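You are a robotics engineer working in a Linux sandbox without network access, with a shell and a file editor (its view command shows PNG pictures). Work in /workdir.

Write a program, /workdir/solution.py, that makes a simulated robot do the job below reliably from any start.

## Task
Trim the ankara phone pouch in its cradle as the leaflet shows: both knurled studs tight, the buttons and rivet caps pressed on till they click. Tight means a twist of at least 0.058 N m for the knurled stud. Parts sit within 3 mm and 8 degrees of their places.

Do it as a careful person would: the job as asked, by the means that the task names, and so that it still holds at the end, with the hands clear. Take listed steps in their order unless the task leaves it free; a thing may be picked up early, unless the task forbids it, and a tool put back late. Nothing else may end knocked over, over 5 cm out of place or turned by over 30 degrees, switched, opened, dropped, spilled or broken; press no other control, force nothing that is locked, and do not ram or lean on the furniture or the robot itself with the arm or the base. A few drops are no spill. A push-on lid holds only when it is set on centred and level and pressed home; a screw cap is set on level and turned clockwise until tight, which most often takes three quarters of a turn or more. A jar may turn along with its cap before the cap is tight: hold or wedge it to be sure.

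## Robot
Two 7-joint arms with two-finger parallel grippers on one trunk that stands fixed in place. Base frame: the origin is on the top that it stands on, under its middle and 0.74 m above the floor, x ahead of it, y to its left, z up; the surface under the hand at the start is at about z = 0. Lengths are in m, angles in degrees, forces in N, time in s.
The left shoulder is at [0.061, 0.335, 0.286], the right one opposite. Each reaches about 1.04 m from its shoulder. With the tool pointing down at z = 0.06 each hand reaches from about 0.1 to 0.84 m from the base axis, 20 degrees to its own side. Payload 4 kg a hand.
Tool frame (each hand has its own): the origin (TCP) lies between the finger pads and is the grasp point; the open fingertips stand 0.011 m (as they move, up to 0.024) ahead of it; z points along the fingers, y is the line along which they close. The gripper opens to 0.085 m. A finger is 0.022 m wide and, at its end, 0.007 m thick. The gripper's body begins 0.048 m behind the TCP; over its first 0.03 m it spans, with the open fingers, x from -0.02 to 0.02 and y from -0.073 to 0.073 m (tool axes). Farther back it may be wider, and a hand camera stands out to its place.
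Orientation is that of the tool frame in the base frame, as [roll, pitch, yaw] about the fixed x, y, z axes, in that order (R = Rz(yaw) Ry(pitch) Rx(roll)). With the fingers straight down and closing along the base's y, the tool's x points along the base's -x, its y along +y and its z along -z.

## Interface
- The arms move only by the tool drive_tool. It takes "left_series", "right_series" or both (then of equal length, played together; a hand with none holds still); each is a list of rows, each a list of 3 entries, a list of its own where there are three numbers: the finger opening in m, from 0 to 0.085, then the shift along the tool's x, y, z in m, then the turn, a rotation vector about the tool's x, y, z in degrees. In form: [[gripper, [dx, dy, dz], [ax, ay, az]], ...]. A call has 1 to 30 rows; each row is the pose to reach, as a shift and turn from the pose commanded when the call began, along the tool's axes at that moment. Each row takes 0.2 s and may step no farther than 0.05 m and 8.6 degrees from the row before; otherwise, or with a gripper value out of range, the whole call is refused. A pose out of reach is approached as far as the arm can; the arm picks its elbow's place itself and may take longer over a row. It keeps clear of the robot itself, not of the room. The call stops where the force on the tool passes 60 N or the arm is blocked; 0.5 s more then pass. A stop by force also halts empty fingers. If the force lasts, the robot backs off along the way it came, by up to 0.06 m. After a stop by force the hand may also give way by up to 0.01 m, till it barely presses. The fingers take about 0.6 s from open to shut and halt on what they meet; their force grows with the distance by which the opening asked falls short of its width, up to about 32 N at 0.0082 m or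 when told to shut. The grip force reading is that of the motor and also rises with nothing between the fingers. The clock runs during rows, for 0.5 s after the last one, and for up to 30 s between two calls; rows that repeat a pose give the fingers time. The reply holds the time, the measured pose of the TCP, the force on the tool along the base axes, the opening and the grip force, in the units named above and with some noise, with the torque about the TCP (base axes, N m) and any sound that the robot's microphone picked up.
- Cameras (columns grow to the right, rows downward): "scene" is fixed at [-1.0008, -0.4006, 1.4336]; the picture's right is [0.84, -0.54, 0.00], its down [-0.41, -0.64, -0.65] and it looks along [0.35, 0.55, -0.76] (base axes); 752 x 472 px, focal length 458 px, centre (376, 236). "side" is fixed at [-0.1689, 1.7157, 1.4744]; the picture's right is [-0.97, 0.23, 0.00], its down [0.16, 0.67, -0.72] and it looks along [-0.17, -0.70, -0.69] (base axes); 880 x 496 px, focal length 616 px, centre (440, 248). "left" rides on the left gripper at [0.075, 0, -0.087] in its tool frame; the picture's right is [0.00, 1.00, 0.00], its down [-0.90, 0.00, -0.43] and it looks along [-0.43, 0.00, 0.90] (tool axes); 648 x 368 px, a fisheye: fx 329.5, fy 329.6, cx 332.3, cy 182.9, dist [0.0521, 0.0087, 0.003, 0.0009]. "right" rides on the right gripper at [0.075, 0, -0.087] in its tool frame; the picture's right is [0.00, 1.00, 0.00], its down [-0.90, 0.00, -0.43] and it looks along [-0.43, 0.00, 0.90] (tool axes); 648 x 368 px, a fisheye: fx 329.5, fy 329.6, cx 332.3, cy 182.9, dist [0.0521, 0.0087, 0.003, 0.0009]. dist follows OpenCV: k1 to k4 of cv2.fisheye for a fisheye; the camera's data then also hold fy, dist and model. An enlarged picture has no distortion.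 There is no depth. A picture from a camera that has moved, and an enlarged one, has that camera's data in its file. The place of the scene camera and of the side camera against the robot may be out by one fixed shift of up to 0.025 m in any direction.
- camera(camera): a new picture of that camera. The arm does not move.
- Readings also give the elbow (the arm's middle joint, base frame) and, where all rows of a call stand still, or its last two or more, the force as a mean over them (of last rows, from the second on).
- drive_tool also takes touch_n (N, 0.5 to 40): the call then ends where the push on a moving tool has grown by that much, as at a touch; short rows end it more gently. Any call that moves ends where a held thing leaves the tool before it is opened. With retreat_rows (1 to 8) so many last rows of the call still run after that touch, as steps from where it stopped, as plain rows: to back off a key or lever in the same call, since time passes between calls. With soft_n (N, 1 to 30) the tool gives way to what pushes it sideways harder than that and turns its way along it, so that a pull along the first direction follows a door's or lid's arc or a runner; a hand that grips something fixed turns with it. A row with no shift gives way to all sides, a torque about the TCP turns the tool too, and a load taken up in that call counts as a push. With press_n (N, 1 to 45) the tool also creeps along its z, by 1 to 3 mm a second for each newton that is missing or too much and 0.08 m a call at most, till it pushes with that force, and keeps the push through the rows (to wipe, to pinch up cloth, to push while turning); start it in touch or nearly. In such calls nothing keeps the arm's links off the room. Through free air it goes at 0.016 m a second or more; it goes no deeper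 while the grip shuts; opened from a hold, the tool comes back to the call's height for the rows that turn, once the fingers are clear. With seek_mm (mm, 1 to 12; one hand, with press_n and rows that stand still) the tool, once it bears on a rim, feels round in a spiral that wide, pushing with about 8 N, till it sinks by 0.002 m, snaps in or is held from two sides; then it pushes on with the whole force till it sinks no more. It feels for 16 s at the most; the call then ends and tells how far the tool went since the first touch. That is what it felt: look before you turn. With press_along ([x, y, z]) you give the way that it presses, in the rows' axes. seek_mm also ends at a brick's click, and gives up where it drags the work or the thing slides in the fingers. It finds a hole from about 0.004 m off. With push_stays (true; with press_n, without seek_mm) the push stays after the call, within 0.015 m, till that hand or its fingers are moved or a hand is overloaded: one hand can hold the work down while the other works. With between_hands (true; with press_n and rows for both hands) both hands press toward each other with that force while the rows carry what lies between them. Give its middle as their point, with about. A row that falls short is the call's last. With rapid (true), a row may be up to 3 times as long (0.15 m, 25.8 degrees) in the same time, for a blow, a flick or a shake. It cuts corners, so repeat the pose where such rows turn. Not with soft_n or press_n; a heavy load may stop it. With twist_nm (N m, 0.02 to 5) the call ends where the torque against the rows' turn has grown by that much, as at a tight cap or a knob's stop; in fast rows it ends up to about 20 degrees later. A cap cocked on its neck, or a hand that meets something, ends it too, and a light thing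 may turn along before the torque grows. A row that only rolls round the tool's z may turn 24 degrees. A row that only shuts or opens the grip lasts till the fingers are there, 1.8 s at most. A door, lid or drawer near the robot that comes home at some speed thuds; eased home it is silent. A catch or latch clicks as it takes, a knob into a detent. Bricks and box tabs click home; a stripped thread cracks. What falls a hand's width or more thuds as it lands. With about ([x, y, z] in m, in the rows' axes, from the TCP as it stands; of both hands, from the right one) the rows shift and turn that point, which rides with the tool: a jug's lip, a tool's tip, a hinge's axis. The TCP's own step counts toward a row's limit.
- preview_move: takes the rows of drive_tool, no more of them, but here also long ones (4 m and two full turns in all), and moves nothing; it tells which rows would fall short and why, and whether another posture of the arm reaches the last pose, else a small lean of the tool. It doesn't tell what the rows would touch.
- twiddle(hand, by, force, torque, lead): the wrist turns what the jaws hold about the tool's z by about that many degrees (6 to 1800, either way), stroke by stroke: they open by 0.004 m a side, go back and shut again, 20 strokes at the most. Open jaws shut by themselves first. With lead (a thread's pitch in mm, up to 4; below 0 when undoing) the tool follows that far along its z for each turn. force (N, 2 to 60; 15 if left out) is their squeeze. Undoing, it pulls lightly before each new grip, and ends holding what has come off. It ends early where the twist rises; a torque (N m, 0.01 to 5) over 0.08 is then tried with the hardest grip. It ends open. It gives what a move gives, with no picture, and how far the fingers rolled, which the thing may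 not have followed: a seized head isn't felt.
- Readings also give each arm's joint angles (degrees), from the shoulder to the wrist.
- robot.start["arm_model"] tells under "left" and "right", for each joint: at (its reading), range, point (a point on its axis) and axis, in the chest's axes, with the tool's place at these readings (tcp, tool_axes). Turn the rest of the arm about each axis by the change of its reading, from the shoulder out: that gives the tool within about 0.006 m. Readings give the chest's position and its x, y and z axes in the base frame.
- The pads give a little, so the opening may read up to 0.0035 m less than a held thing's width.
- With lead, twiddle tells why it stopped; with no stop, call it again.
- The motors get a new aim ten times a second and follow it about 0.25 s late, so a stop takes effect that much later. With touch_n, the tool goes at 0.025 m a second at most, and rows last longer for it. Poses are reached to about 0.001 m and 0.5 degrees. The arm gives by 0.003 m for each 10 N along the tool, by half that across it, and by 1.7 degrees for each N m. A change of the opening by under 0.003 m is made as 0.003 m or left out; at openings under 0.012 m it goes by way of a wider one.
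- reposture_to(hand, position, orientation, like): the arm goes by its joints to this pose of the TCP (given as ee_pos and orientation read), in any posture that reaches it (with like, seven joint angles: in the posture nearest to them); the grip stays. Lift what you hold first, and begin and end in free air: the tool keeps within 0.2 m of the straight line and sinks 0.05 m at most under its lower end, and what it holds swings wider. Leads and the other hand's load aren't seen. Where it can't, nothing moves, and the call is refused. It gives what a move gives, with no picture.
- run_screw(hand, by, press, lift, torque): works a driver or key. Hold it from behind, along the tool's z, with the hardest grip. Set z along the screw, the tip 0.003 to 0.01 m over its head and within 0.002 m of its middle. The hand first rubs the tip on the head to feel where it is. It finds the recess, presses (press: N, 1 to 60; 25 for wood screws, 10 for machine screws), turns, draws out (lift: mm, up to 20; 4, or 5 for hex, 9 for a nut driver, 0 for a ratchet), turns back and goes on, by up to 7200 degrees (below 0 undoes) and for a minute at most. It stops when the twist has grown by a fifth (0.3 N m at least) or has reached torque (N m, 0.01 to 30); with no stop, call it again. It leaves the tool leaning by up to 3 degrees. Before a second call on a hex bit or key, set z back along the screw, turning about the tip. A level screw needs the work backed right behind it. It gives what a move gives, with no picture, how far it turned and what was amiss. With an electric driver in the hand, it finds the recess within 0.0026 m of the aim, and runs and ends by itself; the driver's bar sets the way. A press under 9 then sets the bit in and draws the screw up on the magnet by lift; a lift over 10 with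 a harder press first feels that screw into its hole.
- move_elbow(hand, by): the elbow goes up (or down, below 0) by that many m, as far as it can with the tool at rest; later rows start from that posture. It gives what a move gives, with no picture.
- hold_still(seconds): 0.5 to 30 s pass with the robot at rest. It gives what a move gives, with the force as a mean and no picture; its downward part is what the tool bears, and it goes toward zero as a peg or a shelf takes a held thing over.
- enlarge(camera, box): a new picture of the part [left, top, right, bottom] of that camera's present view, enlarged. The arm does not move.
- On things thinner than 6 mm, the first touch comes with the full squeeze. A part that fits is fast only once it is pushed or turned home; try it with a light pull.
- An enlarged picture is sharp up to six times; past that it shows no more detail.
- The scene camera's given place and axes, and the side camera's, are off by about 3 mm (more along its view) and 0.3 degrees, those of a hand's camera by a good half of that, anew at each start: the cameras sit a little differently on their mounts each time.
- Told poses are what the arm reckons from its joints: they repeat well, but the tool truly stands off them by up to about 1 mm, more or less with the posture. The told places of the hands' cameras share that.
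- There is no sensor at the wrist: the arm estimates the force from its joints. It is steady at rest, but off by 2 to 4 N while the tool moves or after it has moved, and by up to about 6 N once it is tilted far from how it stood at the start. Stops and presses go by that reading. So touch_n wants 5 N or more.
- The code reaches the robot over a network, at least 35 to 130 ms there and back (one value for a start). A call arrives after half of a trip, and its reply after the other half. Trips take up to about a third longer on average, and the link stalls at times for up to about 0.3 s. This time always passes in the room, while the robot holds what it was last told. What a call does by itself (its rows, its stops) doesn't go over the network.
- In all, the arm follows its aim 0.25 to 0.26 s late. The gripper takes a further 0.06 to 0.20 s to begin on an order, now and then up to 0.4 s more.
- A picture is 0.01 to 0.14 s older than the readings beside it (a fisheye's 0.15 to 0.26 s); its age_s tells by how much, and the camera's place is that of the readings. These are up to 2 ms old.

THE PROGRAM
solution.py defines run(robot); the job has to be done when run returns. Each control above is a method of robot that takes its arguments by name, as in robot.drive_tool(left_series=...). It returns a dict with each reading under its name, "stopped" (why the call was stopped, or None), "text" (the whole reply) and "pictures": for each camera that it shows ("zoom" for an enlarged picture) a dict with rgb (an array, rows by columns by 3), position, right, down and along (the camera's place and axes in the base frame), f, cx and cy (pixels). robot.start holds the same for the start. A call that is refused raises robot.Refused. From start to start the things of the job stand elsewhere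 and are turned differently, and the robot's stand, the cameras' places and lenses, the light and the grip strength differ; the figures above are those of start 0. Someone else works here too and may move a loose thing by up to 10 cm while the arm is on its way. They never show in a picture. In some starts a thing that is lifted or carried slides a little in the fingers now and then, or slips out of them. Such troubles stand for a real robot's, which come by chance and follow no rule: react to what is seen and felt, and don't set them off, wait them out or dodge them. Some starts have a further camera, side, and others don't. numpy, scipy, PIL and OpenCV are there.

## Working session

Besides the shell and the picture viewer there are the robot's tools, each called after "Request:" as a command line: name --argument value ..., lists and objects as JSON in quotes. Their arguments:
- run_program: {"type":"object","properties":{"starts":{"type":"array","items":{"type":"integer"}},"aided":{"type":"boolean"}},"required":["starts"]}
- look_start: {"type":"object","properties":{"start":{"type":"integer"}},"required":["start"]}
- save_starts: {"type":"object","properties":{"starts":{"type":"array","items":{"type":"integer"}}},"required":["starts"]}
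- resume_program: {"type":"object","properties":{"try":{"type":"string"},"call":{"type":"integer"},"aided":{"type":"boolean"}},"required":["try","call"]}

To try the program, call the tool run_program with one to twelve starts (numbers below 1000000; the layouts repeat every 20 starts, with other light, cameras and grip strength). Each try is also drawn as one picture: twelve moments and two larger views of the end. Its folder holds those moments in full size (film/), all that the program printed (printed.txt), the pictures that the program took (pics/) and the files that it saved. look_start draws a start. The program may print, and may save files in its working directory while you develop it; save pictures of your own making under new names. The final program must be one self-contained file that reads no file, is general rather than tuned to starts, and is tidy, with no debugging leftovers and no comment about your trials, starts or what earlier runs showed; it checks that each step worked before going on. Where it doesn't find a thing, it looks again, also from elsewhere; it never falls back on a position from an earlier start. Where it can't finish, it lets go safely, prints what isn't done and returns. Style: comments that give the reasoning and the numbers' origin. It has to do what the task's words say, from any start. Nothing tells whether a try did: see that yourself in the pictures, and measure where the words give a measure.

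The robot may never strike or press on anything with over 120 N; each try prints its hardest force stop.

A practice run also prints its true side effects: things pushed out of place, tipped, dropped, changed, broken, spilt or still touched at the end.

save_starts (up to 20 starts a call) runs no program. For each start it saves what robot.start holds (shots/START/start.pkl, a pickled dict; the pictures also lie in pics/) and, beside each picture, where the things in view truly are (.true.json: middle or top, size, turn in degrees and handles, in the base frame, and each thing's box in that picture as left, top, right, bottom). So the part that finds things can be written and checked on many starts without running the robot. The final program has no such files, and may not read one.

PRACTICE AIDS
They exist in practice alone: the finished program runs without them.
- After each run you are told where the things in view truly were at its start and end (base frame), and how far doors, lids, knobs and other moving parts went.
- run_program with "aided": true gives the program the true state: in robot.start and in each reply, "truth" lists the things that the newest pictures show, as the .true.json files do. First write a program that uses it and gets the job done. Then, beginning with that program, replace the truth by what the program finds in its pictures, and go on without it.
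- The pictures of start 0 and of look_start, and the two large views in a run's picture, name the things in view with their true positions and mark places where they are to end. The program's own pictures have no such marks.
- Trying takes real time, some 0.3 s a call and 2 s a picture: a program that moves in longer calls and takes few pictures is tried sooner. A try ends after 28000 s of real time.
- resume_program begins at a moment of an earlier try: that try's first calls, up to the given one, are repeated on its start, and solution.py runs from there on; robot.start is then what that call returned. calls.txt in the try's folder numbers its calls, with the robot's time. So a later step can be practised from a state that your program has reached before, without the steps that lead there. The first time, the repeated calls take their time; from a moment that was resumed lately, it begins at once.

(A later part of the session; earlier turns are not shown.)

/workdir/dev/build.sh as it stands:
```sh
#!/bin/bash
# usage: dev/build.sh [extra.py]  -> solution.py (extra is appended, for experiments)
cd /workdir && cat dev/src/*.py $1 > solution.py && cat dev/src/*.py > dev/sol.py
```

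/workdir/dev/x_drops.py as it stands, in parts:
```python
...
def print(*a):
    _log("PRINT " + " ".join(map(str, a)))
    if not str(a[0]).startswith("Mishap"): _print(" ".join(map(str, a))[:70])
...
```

```bash
cd /workdir; for s in 34 52 31 27; do echo "== $s: $(grep -ac INJECT runs/035_start$s/trace.txt) drops"; grep -a RESULT runs/035_start$s/trace.txt | awk '{printf "%s:%s a%s | ", $4,$5,$7}'; echo; grep -a "PRINT" runs/035_start$s/trace.txt | cut -c1-110; done; bash dev/build.sh; cp solution.py dev/solution_v15.py; awk 'length>104' solution.py; python3 -m pyflakes solution.py 2>/dev/null; grep -n "open(\|truth\|pickle\|trace" solution.py; wc -l solution.py; python3 -c "import solution"
```

```text
== 34: 9 drops
large0:again a1 | large0:ok a1 | orange0:ok a1 | rivet34:again a1 | rivet34:again a1 | rivet34:ok a1 | rivet-34:again a1 | rivet-34:again a1 | rivet-34:ok a1 | 
== 52: 9 drops
large0:again a1 | large0:ok a1 | orange0:ok a1 | rivet34:again a2 | rivet34:again a1 | rivet34:ok a1 | rivet-34:again a1 | rivet-34:again a1 | rivet-34:ok a1 | 
 560   714 PRINT Mishap: the left arm stopped: stopped in row 4 (left hand): the held thing left the tool; the
 714   895 PRINT Mishap: the fingers met something beside the rivet cap
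== 31: 9 drops
large0:again a1 | large0:ok a1 | orange0:ok a1 | rivet34:again a1 | rivet34:again a1 | rivet34:ok a1 | rivet-34:again a1 | rivet-34:again a1 | rivet-34:ok a1 | 
 116   145 PRINT Mishap: the knurled stud is no longer where it was
== 27: 9 drops
large0:again a1 | large0:ok a1 | orange0:ok a2 | rivet34:again a1 | rivet34:again a1 | rivet34:ok a1 | rivet-34:again a1 | rivet-34:again a1 | rivet-34:ok a2 | 
 481   626 PRINT Mishap: the fingers met something beside the orange button
1232  1710 PRINT Mishap: no loose rivet cap is to be seen
2051 solution.py
```

Request:
run_program --starts '[120,121,122,123,124,125,126,127,128,129]'

```text
start 120: the program ran to its end; ended at 1117 s after 577 calls; force stops 0; side effects: none; picture: runs/036_start120/film.png
truly, at the start (base frame, m): dotted pocket band middle [0.377, 0.34, 0.019], turned -90.0 degrees; yellow closing tab middle [0.287, -0.041, 0.019], turned -90.0 degrees; strap loop middle [0.362, -0.024, 0.019], turned -90.0 degrees; strap loop middle [0.362, -0.119, 0.019], turned -90.0 degrees; knurled stud middle [0.439, 0.242, 0.015], turned -71.0 degrees; knurled stud middle [0.499, 0.212, 0.006], turned 173.0 degrees; rivet cap middle [0.407, 0.415, 0.021], turned -90.0 degrees; rivet cap middle [0.352, 0.415, 0.021], turned -90.0 degrees; large button middle [0.287, -0.115, 0.023], turned -90.0 degrees; green covered button middle [0.272, 0.36, 0.022], turned -90.0 degrees; orange covered button middle [0.272, 0.415, 0.022], turned -90.0 degrees; white covered button middle [0.272, 0.305, 0.022], turned -90.0 degrees; stiffened phone pouch middle [0.302, 0.15, 0.025], turned -90.0 degrees; pouch work board middle [0.342, 0.15, 0.01], turned -90.0 degrees; pouch leaflet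 middle [0.624, 0.129, 0.133], turned -89.0 degrees; folded green pouch middle [0.26, 0.75, 0.009], turned -86.0 degrees
truly, at the end (base frame, m): dotted pocket band middle [0.303, 0.208, 0.029], turned -90.0 degrees; yellow closing tab middle [0.303, 0.096, 0.029], turned -90.0 degrees; strap loop middle [0.337, 0.094, 0.029], turned -90.0 degrees; strap loop middle [0.267, 0.094, 0.029], turned -91.0 degrees; knurled stud middle [0.337, 0.098, 0.037], turned -87.0 degrees; knurled stud middle [0.267, 0.098, 0.037], turned 113.0 degrees; rivet cap middle [0.269, 0.209, 0.035], turned -87.0 degrees; rivet cap middle [0.337, 0.209, 0.035], turned -90.0 degrees; large button middle [0.303, 0.113, 0.037], turned -91.0 degrees; green covered button middle [0.272, 0.16, 0.032], turned -90.0 degrees; orange covered button middle [0.303, 0.16, 0.032], turned -91.0 degrees; white covered button middle [0.334, 0.16, 0.032], turned -90.0 degrees; folded green pouch middle [0.26, 0.75, 0.009], turned -86.0 degrees; folded orange pouch middle [0.16, 0.715, 0.009], turned -96.0 degrees; coiled strap middle [0.061, 0.731, 0.009], turned 90.0 degrees; pink mailer right lid wing middle [0.283, 0.943, 0.002], turned to 0.0 degrees (shut 90.0, open 0.0)
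truly, parts that move: pink mailer right lid wing turns from 90 (shut) to 0 (open) degrees: 0 at the start, 0 to 0 on the way, 0 at the end
The pouch is trimmed.

start 121: the program ran to its end; ended at 1057 s after 578 calls; force stops 0; side effects: none; picture: runs/036_start121/film.png
truly, at the start (base frame, m): dotted pocket band middle [0.377, 0.34, 0.019], turned -90.0 degrees; yellow closing tab middle [0.287, -0.041, 0.019], turned -90.0 degrees; strap loop middle [0.362, -0.024, 0.019], turned -90.0 degrees; strap loop middle [0.362, -0.119, 0.019], turned -90.0 degrees; knurled stud middle [0.221, -0.142, 0.015], turned -71.0 degrees; knurled stud middle [0.402, -0.137, 0.015], turned 8.0 degrees; rivet cap middle [0.407, 0.415, 0.021], turned -90.0 degrees; rivet cap middle [0.352, 0.415, 0.021], turned -90.0 degrees; large button middle [0.287, -0.115, 0.023], turned -90.0 degrees; green covered button middle [0.272, 0.36, 0.022], turned -90.0 degrees; orange covered button middle [0.272, 0.415, 0.022], turned -90.0 degrees; white covered button middle [0.272, 0.305, 0.022], turned -90.0 degrees; stiffened phone pouch middle [0.302, 0.15, 0.025], turned -90.0 degrees; pouch work board middle [0.342, 0.15, 0.01], turned -90.0 degrees; pouch leaflet middle [0.61, 0.125, 0.133], turned -86.0 degrees
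truly, at the end (base frame, m): dotted pocket band middle [0.302, 0.208, 0.029], turned -90.0 degrees; yellow closing tab middle [0.303, 0.096, 0.029], turned -90.0 degrees; strap loop middle [0.338, 0.093, 0.029], turned -90.0 degrees; strap loop middle [0.268, 0.093, 0.029], turned -89.0 degrees; knurled stud middle [0.338, 0.097, 0.037], turned -84.0 degrees; knurled stud middle [0.268, 0.097, 0.037], turned -2.0 degrees; rivet cap middle [0.268, 0.208, 0.035], turned -89.0 degrees; rivet cap middle [0.336, 0.208, 0.035], turned -90.0 degrees; large button middle [0.303, 0.112, 0.037], turned -90.0 degrees; green covered button middle [0.271, 0.159, 0.032], turned -90.0 degrees; orange covered button middle [0.302, 0.159, 0.032], turned -91.0 degrees; white covered button middle [0.333, 0.159, 0.032], turned -89.0 degrees; folded green pouch middle [0.26, 0.75, 0.009], turned -86.0 degrees; folded orange pouch middle [0.16, 0.715, 0.009], turned -96.0 degrees; coiled strap middle [0.06, 0.731, 0.009], turned 90.0 degrees; pink mailer right lid wing middle [0.283, 0.943, 0.002], turned to 0.0 degrees (shut 90.0, open 0.0)
truly, parts that move: pink mailer right lid wing turns from 90 (shut) to 0 (open) degrees: 0 at the start, 0 to 0 on the way, 0 at the end
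The pouch is trimmed.

start 122: the program ran to its end; ended at 1045 s after 563 calls; force stops 0; side effects: none; picture: runs/036_start122/film.png
truly, at the start (base frame, m): dotted pocket band middle [0.377, 0.34, 0.019], turned -90.0 degrees; yellow closing tab middle [0.287, -0.041, 0.019], turned -90.0 degrees; strap loop middle [0.362, -0.024, 0.019], turned -90.0 degrees; strap loop middle [0.362, -0.119, 0.019], turned -90.0 degrees; knurled stud middle [0.449, -0.135, 0.015], turned -169.0 degrees; knurled stud middle [0.418, -0.16, 0.015], turned -165.0 degrees; rivet cap middle [0.407, 0.415, 0.021], turned -90.0 degrees; rivet cap middle [0.352, 0.415, 0.021], turned -90.0 degrees; large button middle [0.287, -0.115, 0.023], turned -90.0 degrees; green covered button middle [0.272, 0.36, 0.022], turned -90.0 degrees; orange covered button middle [0.272, 0.415, 0.022], turned -90.0 degrees; white covered button middle [0.272, 0.305, 0.022], turned -90.0 degrees; stiffened phone pouch middle [0.302, 0.15, 0.025], turned -90.0 degrees; pouch work board middle [0.342, 0.15, 0.01], turned -90.0 degrees; pouch leaflet middle [0.61, 0.159, 0.133], turned -89.0 degrees; folded green pouch middle [0.26, 0.75, 0.009], turned -86.0 degrees
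truly, at the end (base frame, m): dotted pocket band middle [0.304, 0.21, 0.029], turned -90.0 degrees; yellow closing tab middle [0.304, 0.098, 0.029], turned -90.0 degrees; strap loop middle [0.338, 0.095, 0.029], turned -91.0 degrees; strap loop middle [0.27, 0.095, 0.029], turned -90.0 degrees; knurled stud middle [0.339, 0.098, 0.037], turned 176.0 degrees; knurled stud middle [0.269, 0.098, 0.037], turned -171.0 degrees; rivet cap middle [0.27, 0.209, 0.035], turned -89.0 degrees; rivet cap middle [0.338, 0.209, 0.035], turned -90.0 degrees; large button middle [0.304, 0.113, 0.037], turned -90.0 degrees; green covered button middle [0.273, 0.16, 0.032], turned -90.0 degrees; orange covered button middle [0.304, 0.16, 0.032], turned -90.0 degrees; white covered button middle [0.335, 0.16, 0.032], turned -90.0 degrees; folded green pouch middle [0.26, 0.75, 0.009], turned -86.0 degrees; folded orange pouch middle [0.16, 0.715, 0.009], turned -96.0 degrees; coiled strap middle [0.061, 0.731, 0.009], turned 90.0 degrees; pink mailer right lid wing middle [0.283, 0.943, 0.002], turned to 0.0 degrees (shut 90.0, open 0.0)
truly, parts that move: pink mailer right lid wing turns from 90 (shut) to 0 (open) degrees: 0 at the start, 0 to 0 on the way, 0 at the end
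The pouch is trimmed.

start 123: the program ran to its end; ended at 1174 s after 663 calls; force stops 0; side effects: none; picture: runs/036_start123/film.png
truly, at the start (base frame, m): dotted pocket band middle [0.377, 0.34, 0.019], turned -90.0 degrees; yellow closing tab middle [0.287, -0.041, 0.019], turned -90.0 degrees; strap loop middle [0.362, -0.024, 0.019], turned -90.0 degrees; strap loop middle [0.362, -0.119, 0.019], turned -90.0 degrees; knurled stud middle [0.227, 0.093, 0.015], turned 78.0 degrees; knurled stud middle [0.47, -0.208, 0.006], turned -110.0 degrees; rivet cap middle [0.407, 0.415, 0.021], turned -90.0 degrees; rivet cap middle [0.352, 0.415, 0.021], turned -90.0 degrees; large button middle [0.287, -0.115, 0.023], turned -90.0 degrees; green covered button middle [0.272, 0.36, 0.022], turned -90.0 degrees; orange covered button middle [0.272, 0.415, 0.022], turned -90.0 degrees; white covered button middle [0.272, 0.305, 0.022], turned -90.0 degrees; stiffened phone pouch middle [0.302, 0.15, 0.025], turned -90.0 degrees; pouch work board middle [0.342, 0.15, 0.01], turned -90.0 degrees; pouch leaflet middle [0.602, 0.141, 0.133], turned -94.0 degrees
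truly, at the end (base frame, m): dotted pocket band middle [0.302, 0.209, 0.029], turned -90.0 degrees; yellow closing tab middle [0.303, 0.097, 0.029], turned -89.0 degrees; strap loop middle [0.338, 0.094, 0.029], turned -90.0 degrees; strap loop middle [0.268, 0.094, 0.029], turned -91.0 degrees; knurled stud middle [0.338, 0.098, 0.037], turned 47.0 degrees; knurled stud middle [0.268, 0.098, 0.037], turned -126.0 degrees; rivet cap middle [0.268, 0.209, 0.035], turned -21.0 degrees; rivet cap middle [0.336, 0.209, 0.035], turned -90.0 degrees; large button middle [0.303, 0.113, 0.037], turned -109.0 degrees; green covered button middle [0.272, 0.16, 0.032], turned -89.0 degrees; orange covered button middle [0.303, 0.16, 0.032], turned -90.0 degrees; white covered button middle [0.334, 0.16, 0.032], turned -89.0 degrees; folded green pouch middle [0.26, 0.75, 0.009], turned -86.0 degrees; folded orange pouch middle [0.16, 0.715, 0.009], turned -96.0 degrees; coiled strap middle [0.061, 0.731, 0.009], turned 90.0 degrees; pink mailer right lid wing middle [0.283, 0.943, 0.002], turned to 0.0 degrees (shut 90.0, open 0.0)
truly, parts that move: pink mailer right lid wing turns from 90 (shut) to 0 (open) degrees: 0 at the start, 0 to 0 on the way, 0 at the end
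Mishap: the left arm stopped: stopped in row 7 (left hand): the held thing left the tool; the commanded pose is now the measured one
The pouch is trimmed.

start 124: the program ran to its end; ended at 1172 s after 605 calls; force stops 0; side effects: none; picture: runs/036_start124/film.png
truly, at the start (base frame, m): dotted pocket band middle [0.327, 0.39, 0.019], turned -90.0 degrees; yellow closing tab middle [0.237, 0.009, 0.019], turned -90.0 degrees; strap loop middle [0.312, 0.026, 0.019], turned -90.0 degrees; strap loop middle [0.312, -0.069, 0.019], turned -90.0 degrees; knurled stud middle [0.176, -0.193, 0.006], turned 97.0 degrees; knurled stud middle [0.146, 0.152, 0.006], turned 167.0 degrees; rivet cap middle [0.357, 0.465, 0.021], turned -90.0 degrees; rivet cap middle [0.302, 0.465, 0.021], turned -90.0 degrees; large button middle [0.237, -0.065, 0.023], turned -90.0 degrees; green covered button middle [0.222, 0.41, 0.022], turned -90.0 degrees; orange covered button middle [0.222, 0.465, 0.022], turned -90.0 degrees; white covered button middle [0.222, 0.355, 0.022], turned -90.0 degrees; pouch leaflet middle [0.544, 0.25, 0.133], turned -90.0 degrees; pouch work board middle [0.292, 0.2, 0.01], turned -90.0 degrees; stiffened phone pouch middle [0.252, 0.2, 0.025], turned -90.0 degrees; folded green pouch middle [0.21, 0.8, 0.009], turned -86.0 degrees
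truly, at the end (base frame, m): dotted pocket band middle [0.252, 0.261, 0.029], turned -90.0 degrees; yellow closing tab middle [0.252, 0.148, 0.029], turned -91.0 degrees; strap loop middle [0.287, 0.145, 0.029], turned -90.0 degrees; strap loop middle [0.218, 0.145, 0.029], turned -90.0 degrees; knurled stud middle [0.217, 0.149, 0.037], turned 84.0 degrees; knurled stud middle [0.287, 0.149, 0.037], turned 140.0 degrees; rivet cap middle [0.218, 0.26, 0.035], turned -94.0 degrees; rivet cap middle [0.286, 0.26, 0.035], turned -90.0 degrees; large button middle [0.252, 0.164, 0.037], turned -90.0 degrees; green covered button middle [0.221, 0.211, 0.032], turned -91.0 degrees; orange covered button middle [0.252, 0.211, 0.032], turned -91.0 degrees; white covered button middle [0.283, 0.211, 0.032], turned -90.0 degrees; folded green pouch middle [0.21, 0.8, 0.009], turned -86.0 degrees; folded orange pouch middle [0.11, 0.765, 0.009], turned -96.0 degrees
The pouch is trimmed.

start 125: the program ran to its end; ended at 1137 s after 602 calls; force stops 0; side effects: none; picture: runs/036_start125/film.png
truly, at the start (base frame, m): dotted pocket band middle [0.377, 0.39, 0.019], turned -90.0 degrees; yellow closing tab middle [0.287, 0.009, 0.019], turned -90.0 degrees; strap loop middle [0.362, 0.026, 0.019], turned -90.0 degrees; strap loop middle [0.362, -0.069, 0.019], turned -90.0 degrees; knurled stud middle [0.134, 0.004, 0.006], turned -68.0 degrees; knurled stud middle [0.409, -0.101, 0.015], turned -65.0 degrees; rivet cap middle [0.407, 0.465, 0.021], turned -90.0 degrees; rivet cap middle [0.352, 0.465, 0.021], turned -90.0 degrees; large button middle [0.287, -0.065, 0.023], turned -90.0 degrees; green covered button middle [0.272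, 0.41, 0.022], turned -90.0 degrees; orange covered button middle [0.272, 0.465, 0.022], turned -90.0 degrees; white covered button middle [0.272, 0.355, 0.022], turned -90.0 degrees; stiffened phone pouch middle [0.302, 0.2, 0.025], turned -90.0 degrees; pouch work board middle [0.342, 0.2, 0.01], turned -90.0 degrees; pouch leaflet middle [0.609, 0.196, 0.133], turned -92.0 degrees; folded green pouch middle [0.26, 0.8, 0.009], turned -86.0 degrees
truly, at the end (base frame, m): dotted pocket band middle [0.304, 0.259, 0.029], turned -89.0 degrees; yellow closing tab middle [0.304, 0.146, 0.029], turned -90.0 degrees; strap loop middle [0.339, 0.144, 0.029], turned -89.0 degrees; strap loop middle [0.269, 0.143, 0.029], turned -89.0 degrees; knurled stud middle [0.339, 0.148, 0.037], turned -83.0 degrees; knurled stud middle [0.269, 0.147, 0.037], turned -80.0 degrees; rivet cap middle [0.269, 0.258, 0.035], turned -89.0 degrees; rivet cap middle [0.337, 0.259, 0.035], turned -91.0 degrees; large button middle [0.304, 0.163, 0.037], turned -89.0 degrees; green covered button middle [0.272, 0.209, 0.032], turned -90.0 degrees; orange covered button middle [0.303, 0.21, 0.032], turned -90.0 degrees; white covered button middle [0.334, 0.21, 0.032], turned -90.0 degrees; folded green pouch middle [0.26, 0.8, 0.009], turned -86.0 degrees; folded orange pouch middle [0.16, 0.765, 0.009], turned -96.0 degrees; coiled strap middle [0.06, 0.781, 0.009], turned 90.0 degrees
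The pouch is trimmed.

start 126: the program ran to its end; ended at 1087 s after 575 calls; force stops 0; side effects: none; picture: runs/036_start126/film.png
truly, at the start (base frame, m): dotted pocket band middle [0.377, 0.34, 0.019], turned -90.0 degrees; yellow closing tab middle [0.287, -0.041, 0.019], turned -90.0 degrees; strap loop middle [0.362, -0.024, 0.019], turned -90.0 degrees; strap loop middle [0.362, -0.119, 0.019], turned -90.0 degrees; knurled stud middle [0.412, 0.039, 0.015], turned 61.0 degrees; knurled stud middle [0.579, -0.099, 0.006], turned -29.0 degrees; rivet cap middle [0.407, 0.415, 0.021], turned -90.0 degrees; rivet cap middle [0.352, 0.415, 0.021], turned -90.0 degrees; large button middle [0.287, -0.115, 0.023], turned -90.0 degrees; green covered button middle [0.272, 0.36, 0.022], turned -90.0 degrees; orange covered button middle [0.272, 0.415, 0.022], turned -90.0 degrees; white covered button middle [0.272, 0.305, 0.022], turned -90.0 degrees; stiffened phone pouch middle [0.302, 0.15, 0.025], turned -90.0 degrees; pouch work board middle [0.342, 0.15, 0.01], turned -90.0 degrees; pouch leaflet middle [0.624, 0.192, 0.133], turned -92.0 degrees
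truly, at the end (base frame, m): dotted pocket band middle [0.303, 0.21, 0.029], turned -90.0 degrees; yellow closing tab middle [0.303, 0.097, 0.029], turned -91.0 degrees; strap loop middle [0.337, 0.094, 0.029], turned -91.0 degrees; strap loop middle [0.268, 0.094, 0.029], turned -91.0 degrees; knurled stud middle [0.338, 0.099, 0.037], turned 51.0 degrees; knurled stud middle [0.268, 0.099, 0.037], turned -39.0 degrees; rivet cap middle [0.269, 0.21, 0.035], turned -89.0 degrees; rivet cap middle [0.337, 0.21, 0.035], turned -91.0 degrees; large button middle [0.303, 0.114, 0.037], turned -91.0 degrees; green covered button middle [0.272, 0.161, 0.032], turned -90.0 degrees; orange covered button middle [0.303, 0.161, 0.032], turned -93.0 degrees; white covered button middle [0.334, 0.161, 0.032], turned -90.0 degrees; folded green pouch middle [0.26, 0.75, 0.009], turned -86.0 degrees; folded orange pouch middle [0.16, 0.715, 0.009], turned -96.0 degrees; coiled strap middle [0.06, 0.731, 0.009], turned 90.0 degrees; pink mailer right lid wing middle [0.283, 0.943, 0.002], turned to 0.0 degrees (shut 90.0, open 0.0)
truly, parts that move: pink mailer right lid wing turns from 90 (shut) to 0 (open) degrees: 0 at the start, 0 to 0 on the way, 0 at the end
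The pouch is trimmed.

start 127: the program ran to its end; ended at 1057 s after 577 calls; force stops 0; side effects: none; picture: runs/036_start127/film.png
truly, at the start (base frame, m): dotted pocket band middle [0.377, 0.44, 0.019], turned -90.0 degrees; yellow closing tab middle [0.287, 0.059, 0.019], turned -90.0 degrees; strap loop middle [0.362, 0.076, 0.019], turned -90.0 degrees; strap loop middle [0.362, -0.019, 0.019], turned -90.0 degrees; knurled stud middle [0.403, -0.117, 0.006], turned -88.0 degrees; knurled stud middle [0.428, 0.113, 0.015], turned 85.0 degrees; rivet cap middle [0.407, 0.515, 0.021], turned -90.0 degrees; rivet cap middle [0.352, 0.515, 0.021], turned -90.0 degrees; large button middle [0.287, -0.015, 0.023], turned -90.0 degrees; green covered button middle [0.272, 0.46, 0.022], turned -90.0 degrees; orange covered button middle [0.272, 0.515, 0.022], turned -90.0 degrees; white covered button middle [0.272, 0.405, 0.022], turned -90.0 degrees; stiffened phone pouch middle [0.302, 0.25, 0.025], turned -90.0 degrees; pouch work board middle [0.342, 0.25, 0.01], turned -90.0 degrees; folded green pouch middle [0.26, 0.85, 0.009], turned -86.0 degrees; pouch leaflet middle [0.608, 0.258, 0.133], turned -92.0 degrees
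truly, at the end (base frame, m): dotted pocket band middle [0.303, 0.31, 0.029], turned -89.0 degrees; yellow closing tab middle [0.303, 0.197, 0.029], turned -90.0 degrees; strap loop middle [0.338, 0.195, 0.029], turned -90.0 degrees; strap loop middle [0.269, 0.194, 0.029], turned -90.0 degrees; knurled stud middle [0.268, 0.198, 0.037], turned -110.0 degrees; knurled stud middle [0.338, 0.198, 0.037], turned 64.0 degrees; rivet cap middle [0.269, 0.309, 0.035], turned -92.0 degrees; rivet cap middle [0.337, 0.309, 0.035], turned -90.0 degrees; large button middle [0.303, 0.213, 0.037], turned -90.0 degrees; green covered button middle [0.272, 0.26, 0.032], turned -90.0 degrees; orange covered button middle [0.303, 0.26, 0.032], turned -90.0 degrees; white covered button middle [0.334, 0.26, 0.032], turned -90.0 degrees; folded green pouch middle [0.26, 0.85, 0.009], turned -86.0 degrees; folded orange pouch middle [0.16, 0.815, 0.009], turned -96.0 degrees
The pouch is trimmed.

start 128: the program ran to its end; ended at 1156 s after 646 calls; force stops 0; side effects: none; picture: runs/036_start128/film.png
truly, at the start (base frame, m): dotted pocket band middle [0.377, 0.44, 0.019], turned -90.0 degrees; yellow closing tab middle [0.287, 0.059, 0.019], turned -90.0 degrees; strap loop middle [0.362, 0.076, 0.019], turned -90.0 degrees; strap loop middle [0.362, -0.019, 0.019], turned -90.0 degrees; knurled stud middle [0.41, 0.145, 0.015], turned -8.0 degrees; knurled stud middle [0.184, 0.033, 0.006], turned -14.0 degrees; rivet cap middle [0.407, 0.515, 0.021], turned -90.0 degrees; rivet cap middle [0.352, 0.515, 0.021], turned -90.0 degrees; large button middle [0.287, -0.015, 0.023], turned -90.0 degrees; green covered button middle [0.272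, 0.46, 0.022], turned -90.0 degrees; orange covered button middle [0.272, 0.515, 0.022], turned -90.0 degrees; white covered button middle [0.272, 0.405, 0.022], turned -90.0 degrees; pouch leaflet middle [0.598, 0.34, 0.133], turned -88.0 degrees; stiffened phone pouch middle [0.302, 0.25, 0.025], turned -90.0 degrees; pouch work board middle [0.342, 0.25, 0.01], turned -90.0 degrees
truly, at the end (base frame, m): dotted pocket band middle [0.303, 0.309, 0.029], turned -90.0 degrees; yellow closing tab middle [0.304, 0.197, 0.029], turned -89.0 degrees; strap loop middle [0.338, 0.194, 0.029], turned -90.0 degrees; strap loop middle [0.269, 0.194, 0.029], turned -89.0 degrees; knurled stud middle [0.339, 0.198, 0.037], turned -27.0 degrees; knurled stud middle [0.269, 0.198, 0.037], turned -38.0 degrees; rivet cap middle [0.269, 0.309, 0.035], turned -89.0 degrees; rivet cap middle [0.337, 0.309, 0.035], turned -90.0 degrees; large button middle [0.303, 0.213, 0.037], turned -89.0 degrees; green covered button middle [0.272, 0.26, 0.032], turned -90.0 degrees; orange covered button middle [0.303, 0.26, 0.032], turned -90.0 degrees; white covered button middle [0.334, 0.26, 0.032], turned -90.0 degrees; folded green pouch middle [0.26, 0.85, 0.009], turned -86.0 degrees; folded orange pouch middle [0.16, 0.815, 0.009], turned -96.0 degrees; pouch leaflet middle [0.598, 0.34, 0.133], turned -88.0 degrees
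Mishap: the left arm stopped: stopped in row 4 (left hand): the held thing left the tool; the commanded pose is now the measured one
The pouch is trimmed.

start 129: the program ran to its end; ended at 1267 s after 697 calls; force stops 0; side effects: none; picture: runs/036_start129/film.png
truly, at the start (base frame, m): dotted pocket band middle [0.377, 0.44, 0.019], turned -90.0 degrees; yellow closing tab middle [0.287, 0.059, 0.019], turned -90.0 degrees; strap loop middle [0.362, 0.076, 0.019], turned -90.0 degrees; strap loop middle [0.362, -0.019, 0.019], turned -90.0 degrees; knurled stud middle [0.321, -0.12, 0.006], turned -83.0 degrees; knurled stud middle [0.234, -0.017, 0.015], turned 10.0 degrees; rivet cap middle [0.407, 0.515, 0.021], turned -90.0 degrees; rivet cap middle [0.352, 0.515, 0.021], turned -90.0 degrees; large button middle [0.287, -0.015, 0.023], turned -90.0 degrees; green covered button middle [0.272, 0.46, 0.022], turned -90.0 degrees; orange covered button middle [0.272, 0.515, 0.022], turned -90.0 degrees; white covered button middle [0.272, 0.405, 0.022], turned -90.0 degrees; pouch leaflet middle [0.605, 0.296, 0.133], turned -92.0 degrees; stiffened phone pouch middle [0.302, 0.25, 0.025], turned -90.0 degrees; pouch work board middle [0.342, 0.25, 0.01], turned -90.0 degrees
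truly, at the end (base frame, m): dotted pocket band middle [0.303, 0.309, 0.029], turned -90.0 degrees; yellow closing tab middle [0.303, 0.197, 0.029], turned -89.0 degrees; strap loop middle [0.338, 0.194, 0.029], turned -89.0 degrees; strap loop middle [0.269, 0.194, 0.029], turned -90.0 degrees; knurled stud middle [0.268, 0.198, 0.037], turned -93.0 degrees; knurled stud middle [0.338, 0.198, 0.037], turned -2.0 degrees; rivet cap middle [0.269, 0.309, 0.035], turned -66.0 degrees; rivet cap middle [0.337, 0.309, 0.035], turned -90.0 degrees; large button middle [0.303, 0.213, 0.037], turned -90.0 degrees; green covered button middle [0.272, 0.26, 0.032], turned -89.0 degrees; orange covered button middle [0.303, 0.26, 0.032], turned -90.0 degrees; white covered button middle [0.334, 0.26, 0.032], turned -90.0 degrees; folded green pouch middle [0.26, 0.85, 0.009], turned -86.0 degrees; folded orange pouch middle [0.16, 0.815, 0.009], turned -96.0 degrees
Mishap: the left arm stopped: stopped in row 9 (left hand): the held thing left the tool; the commanded pose is now the measured one
The pouch is trimmed.
```

```bash
cd /workdir; cmp solution.py dev/solution_v15.py && cmp solution.py runs/036_start123/solution.py && echo same; ls runs/036_start123/film; python3 -c "
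from PIL import Image
im=Image.open('runs/036_start123/film.png'); print(im.size)"
```

```text
same
00_0s.png
01_30s.png
02_62s.png
03_91s.png
04_123s.png
05_158s.png
06_290s.png
07_415s.png
08_614s.png
09_806s.png
10_996s.png
11_1174s.png
(1280, 1000)
```

View /workdir/runs/036_start123/film.png

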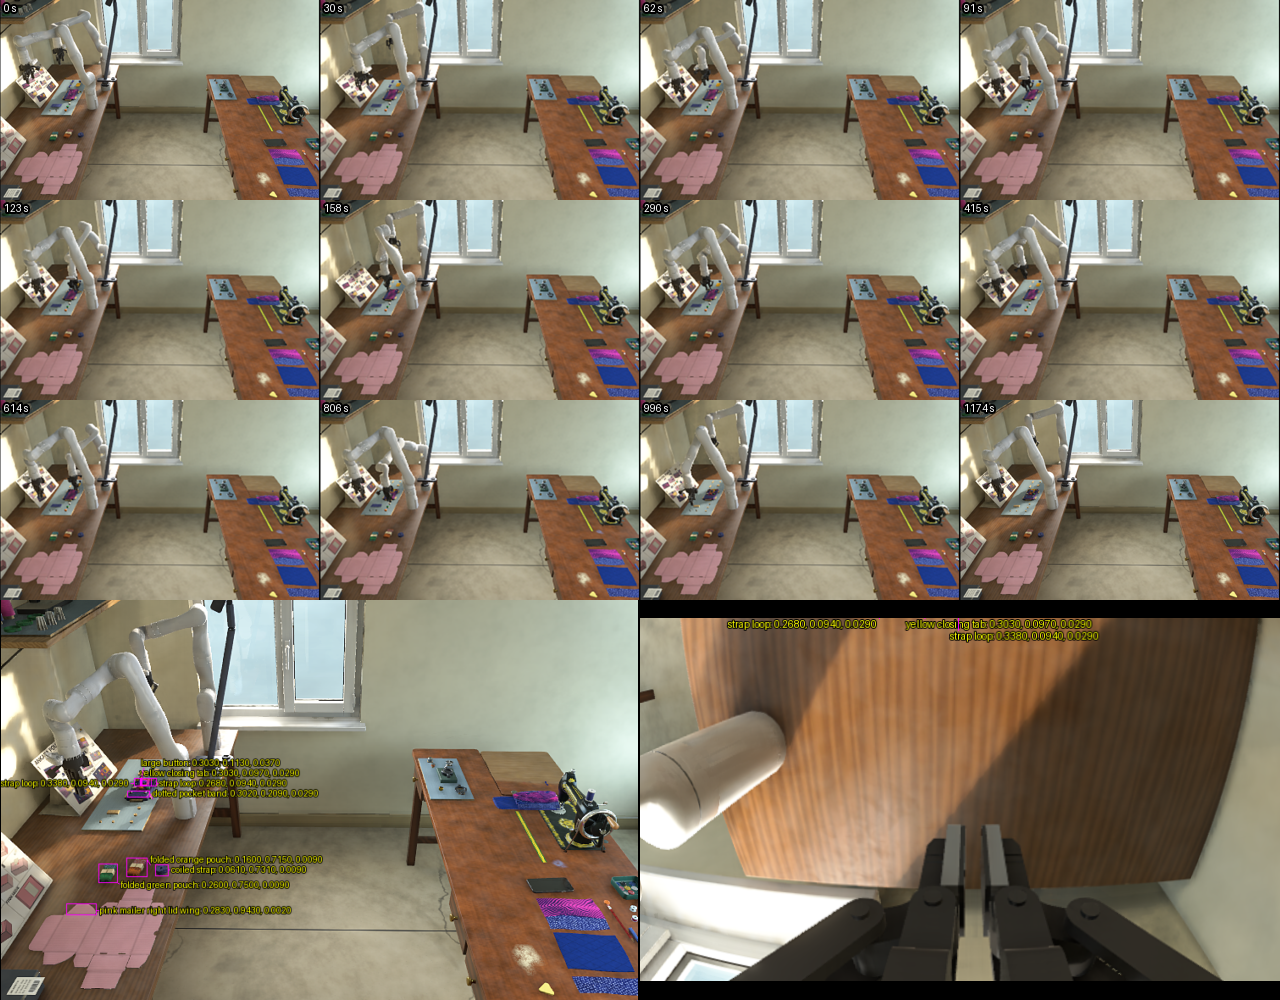

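```bash
cd /workdir && cmp solution.py dev/solution_v15.py && echo plain v15
```

```text
plain v15
```

```bash
cd /workdir && cmp solution.py dev/solution_v15.py && echo same && wc -l solution.py && ls | head -30
```

```text
same
2051 solution.py
dev
pics
runs
shots
solution.py
start0
trace.txt
view
views.pkl
```

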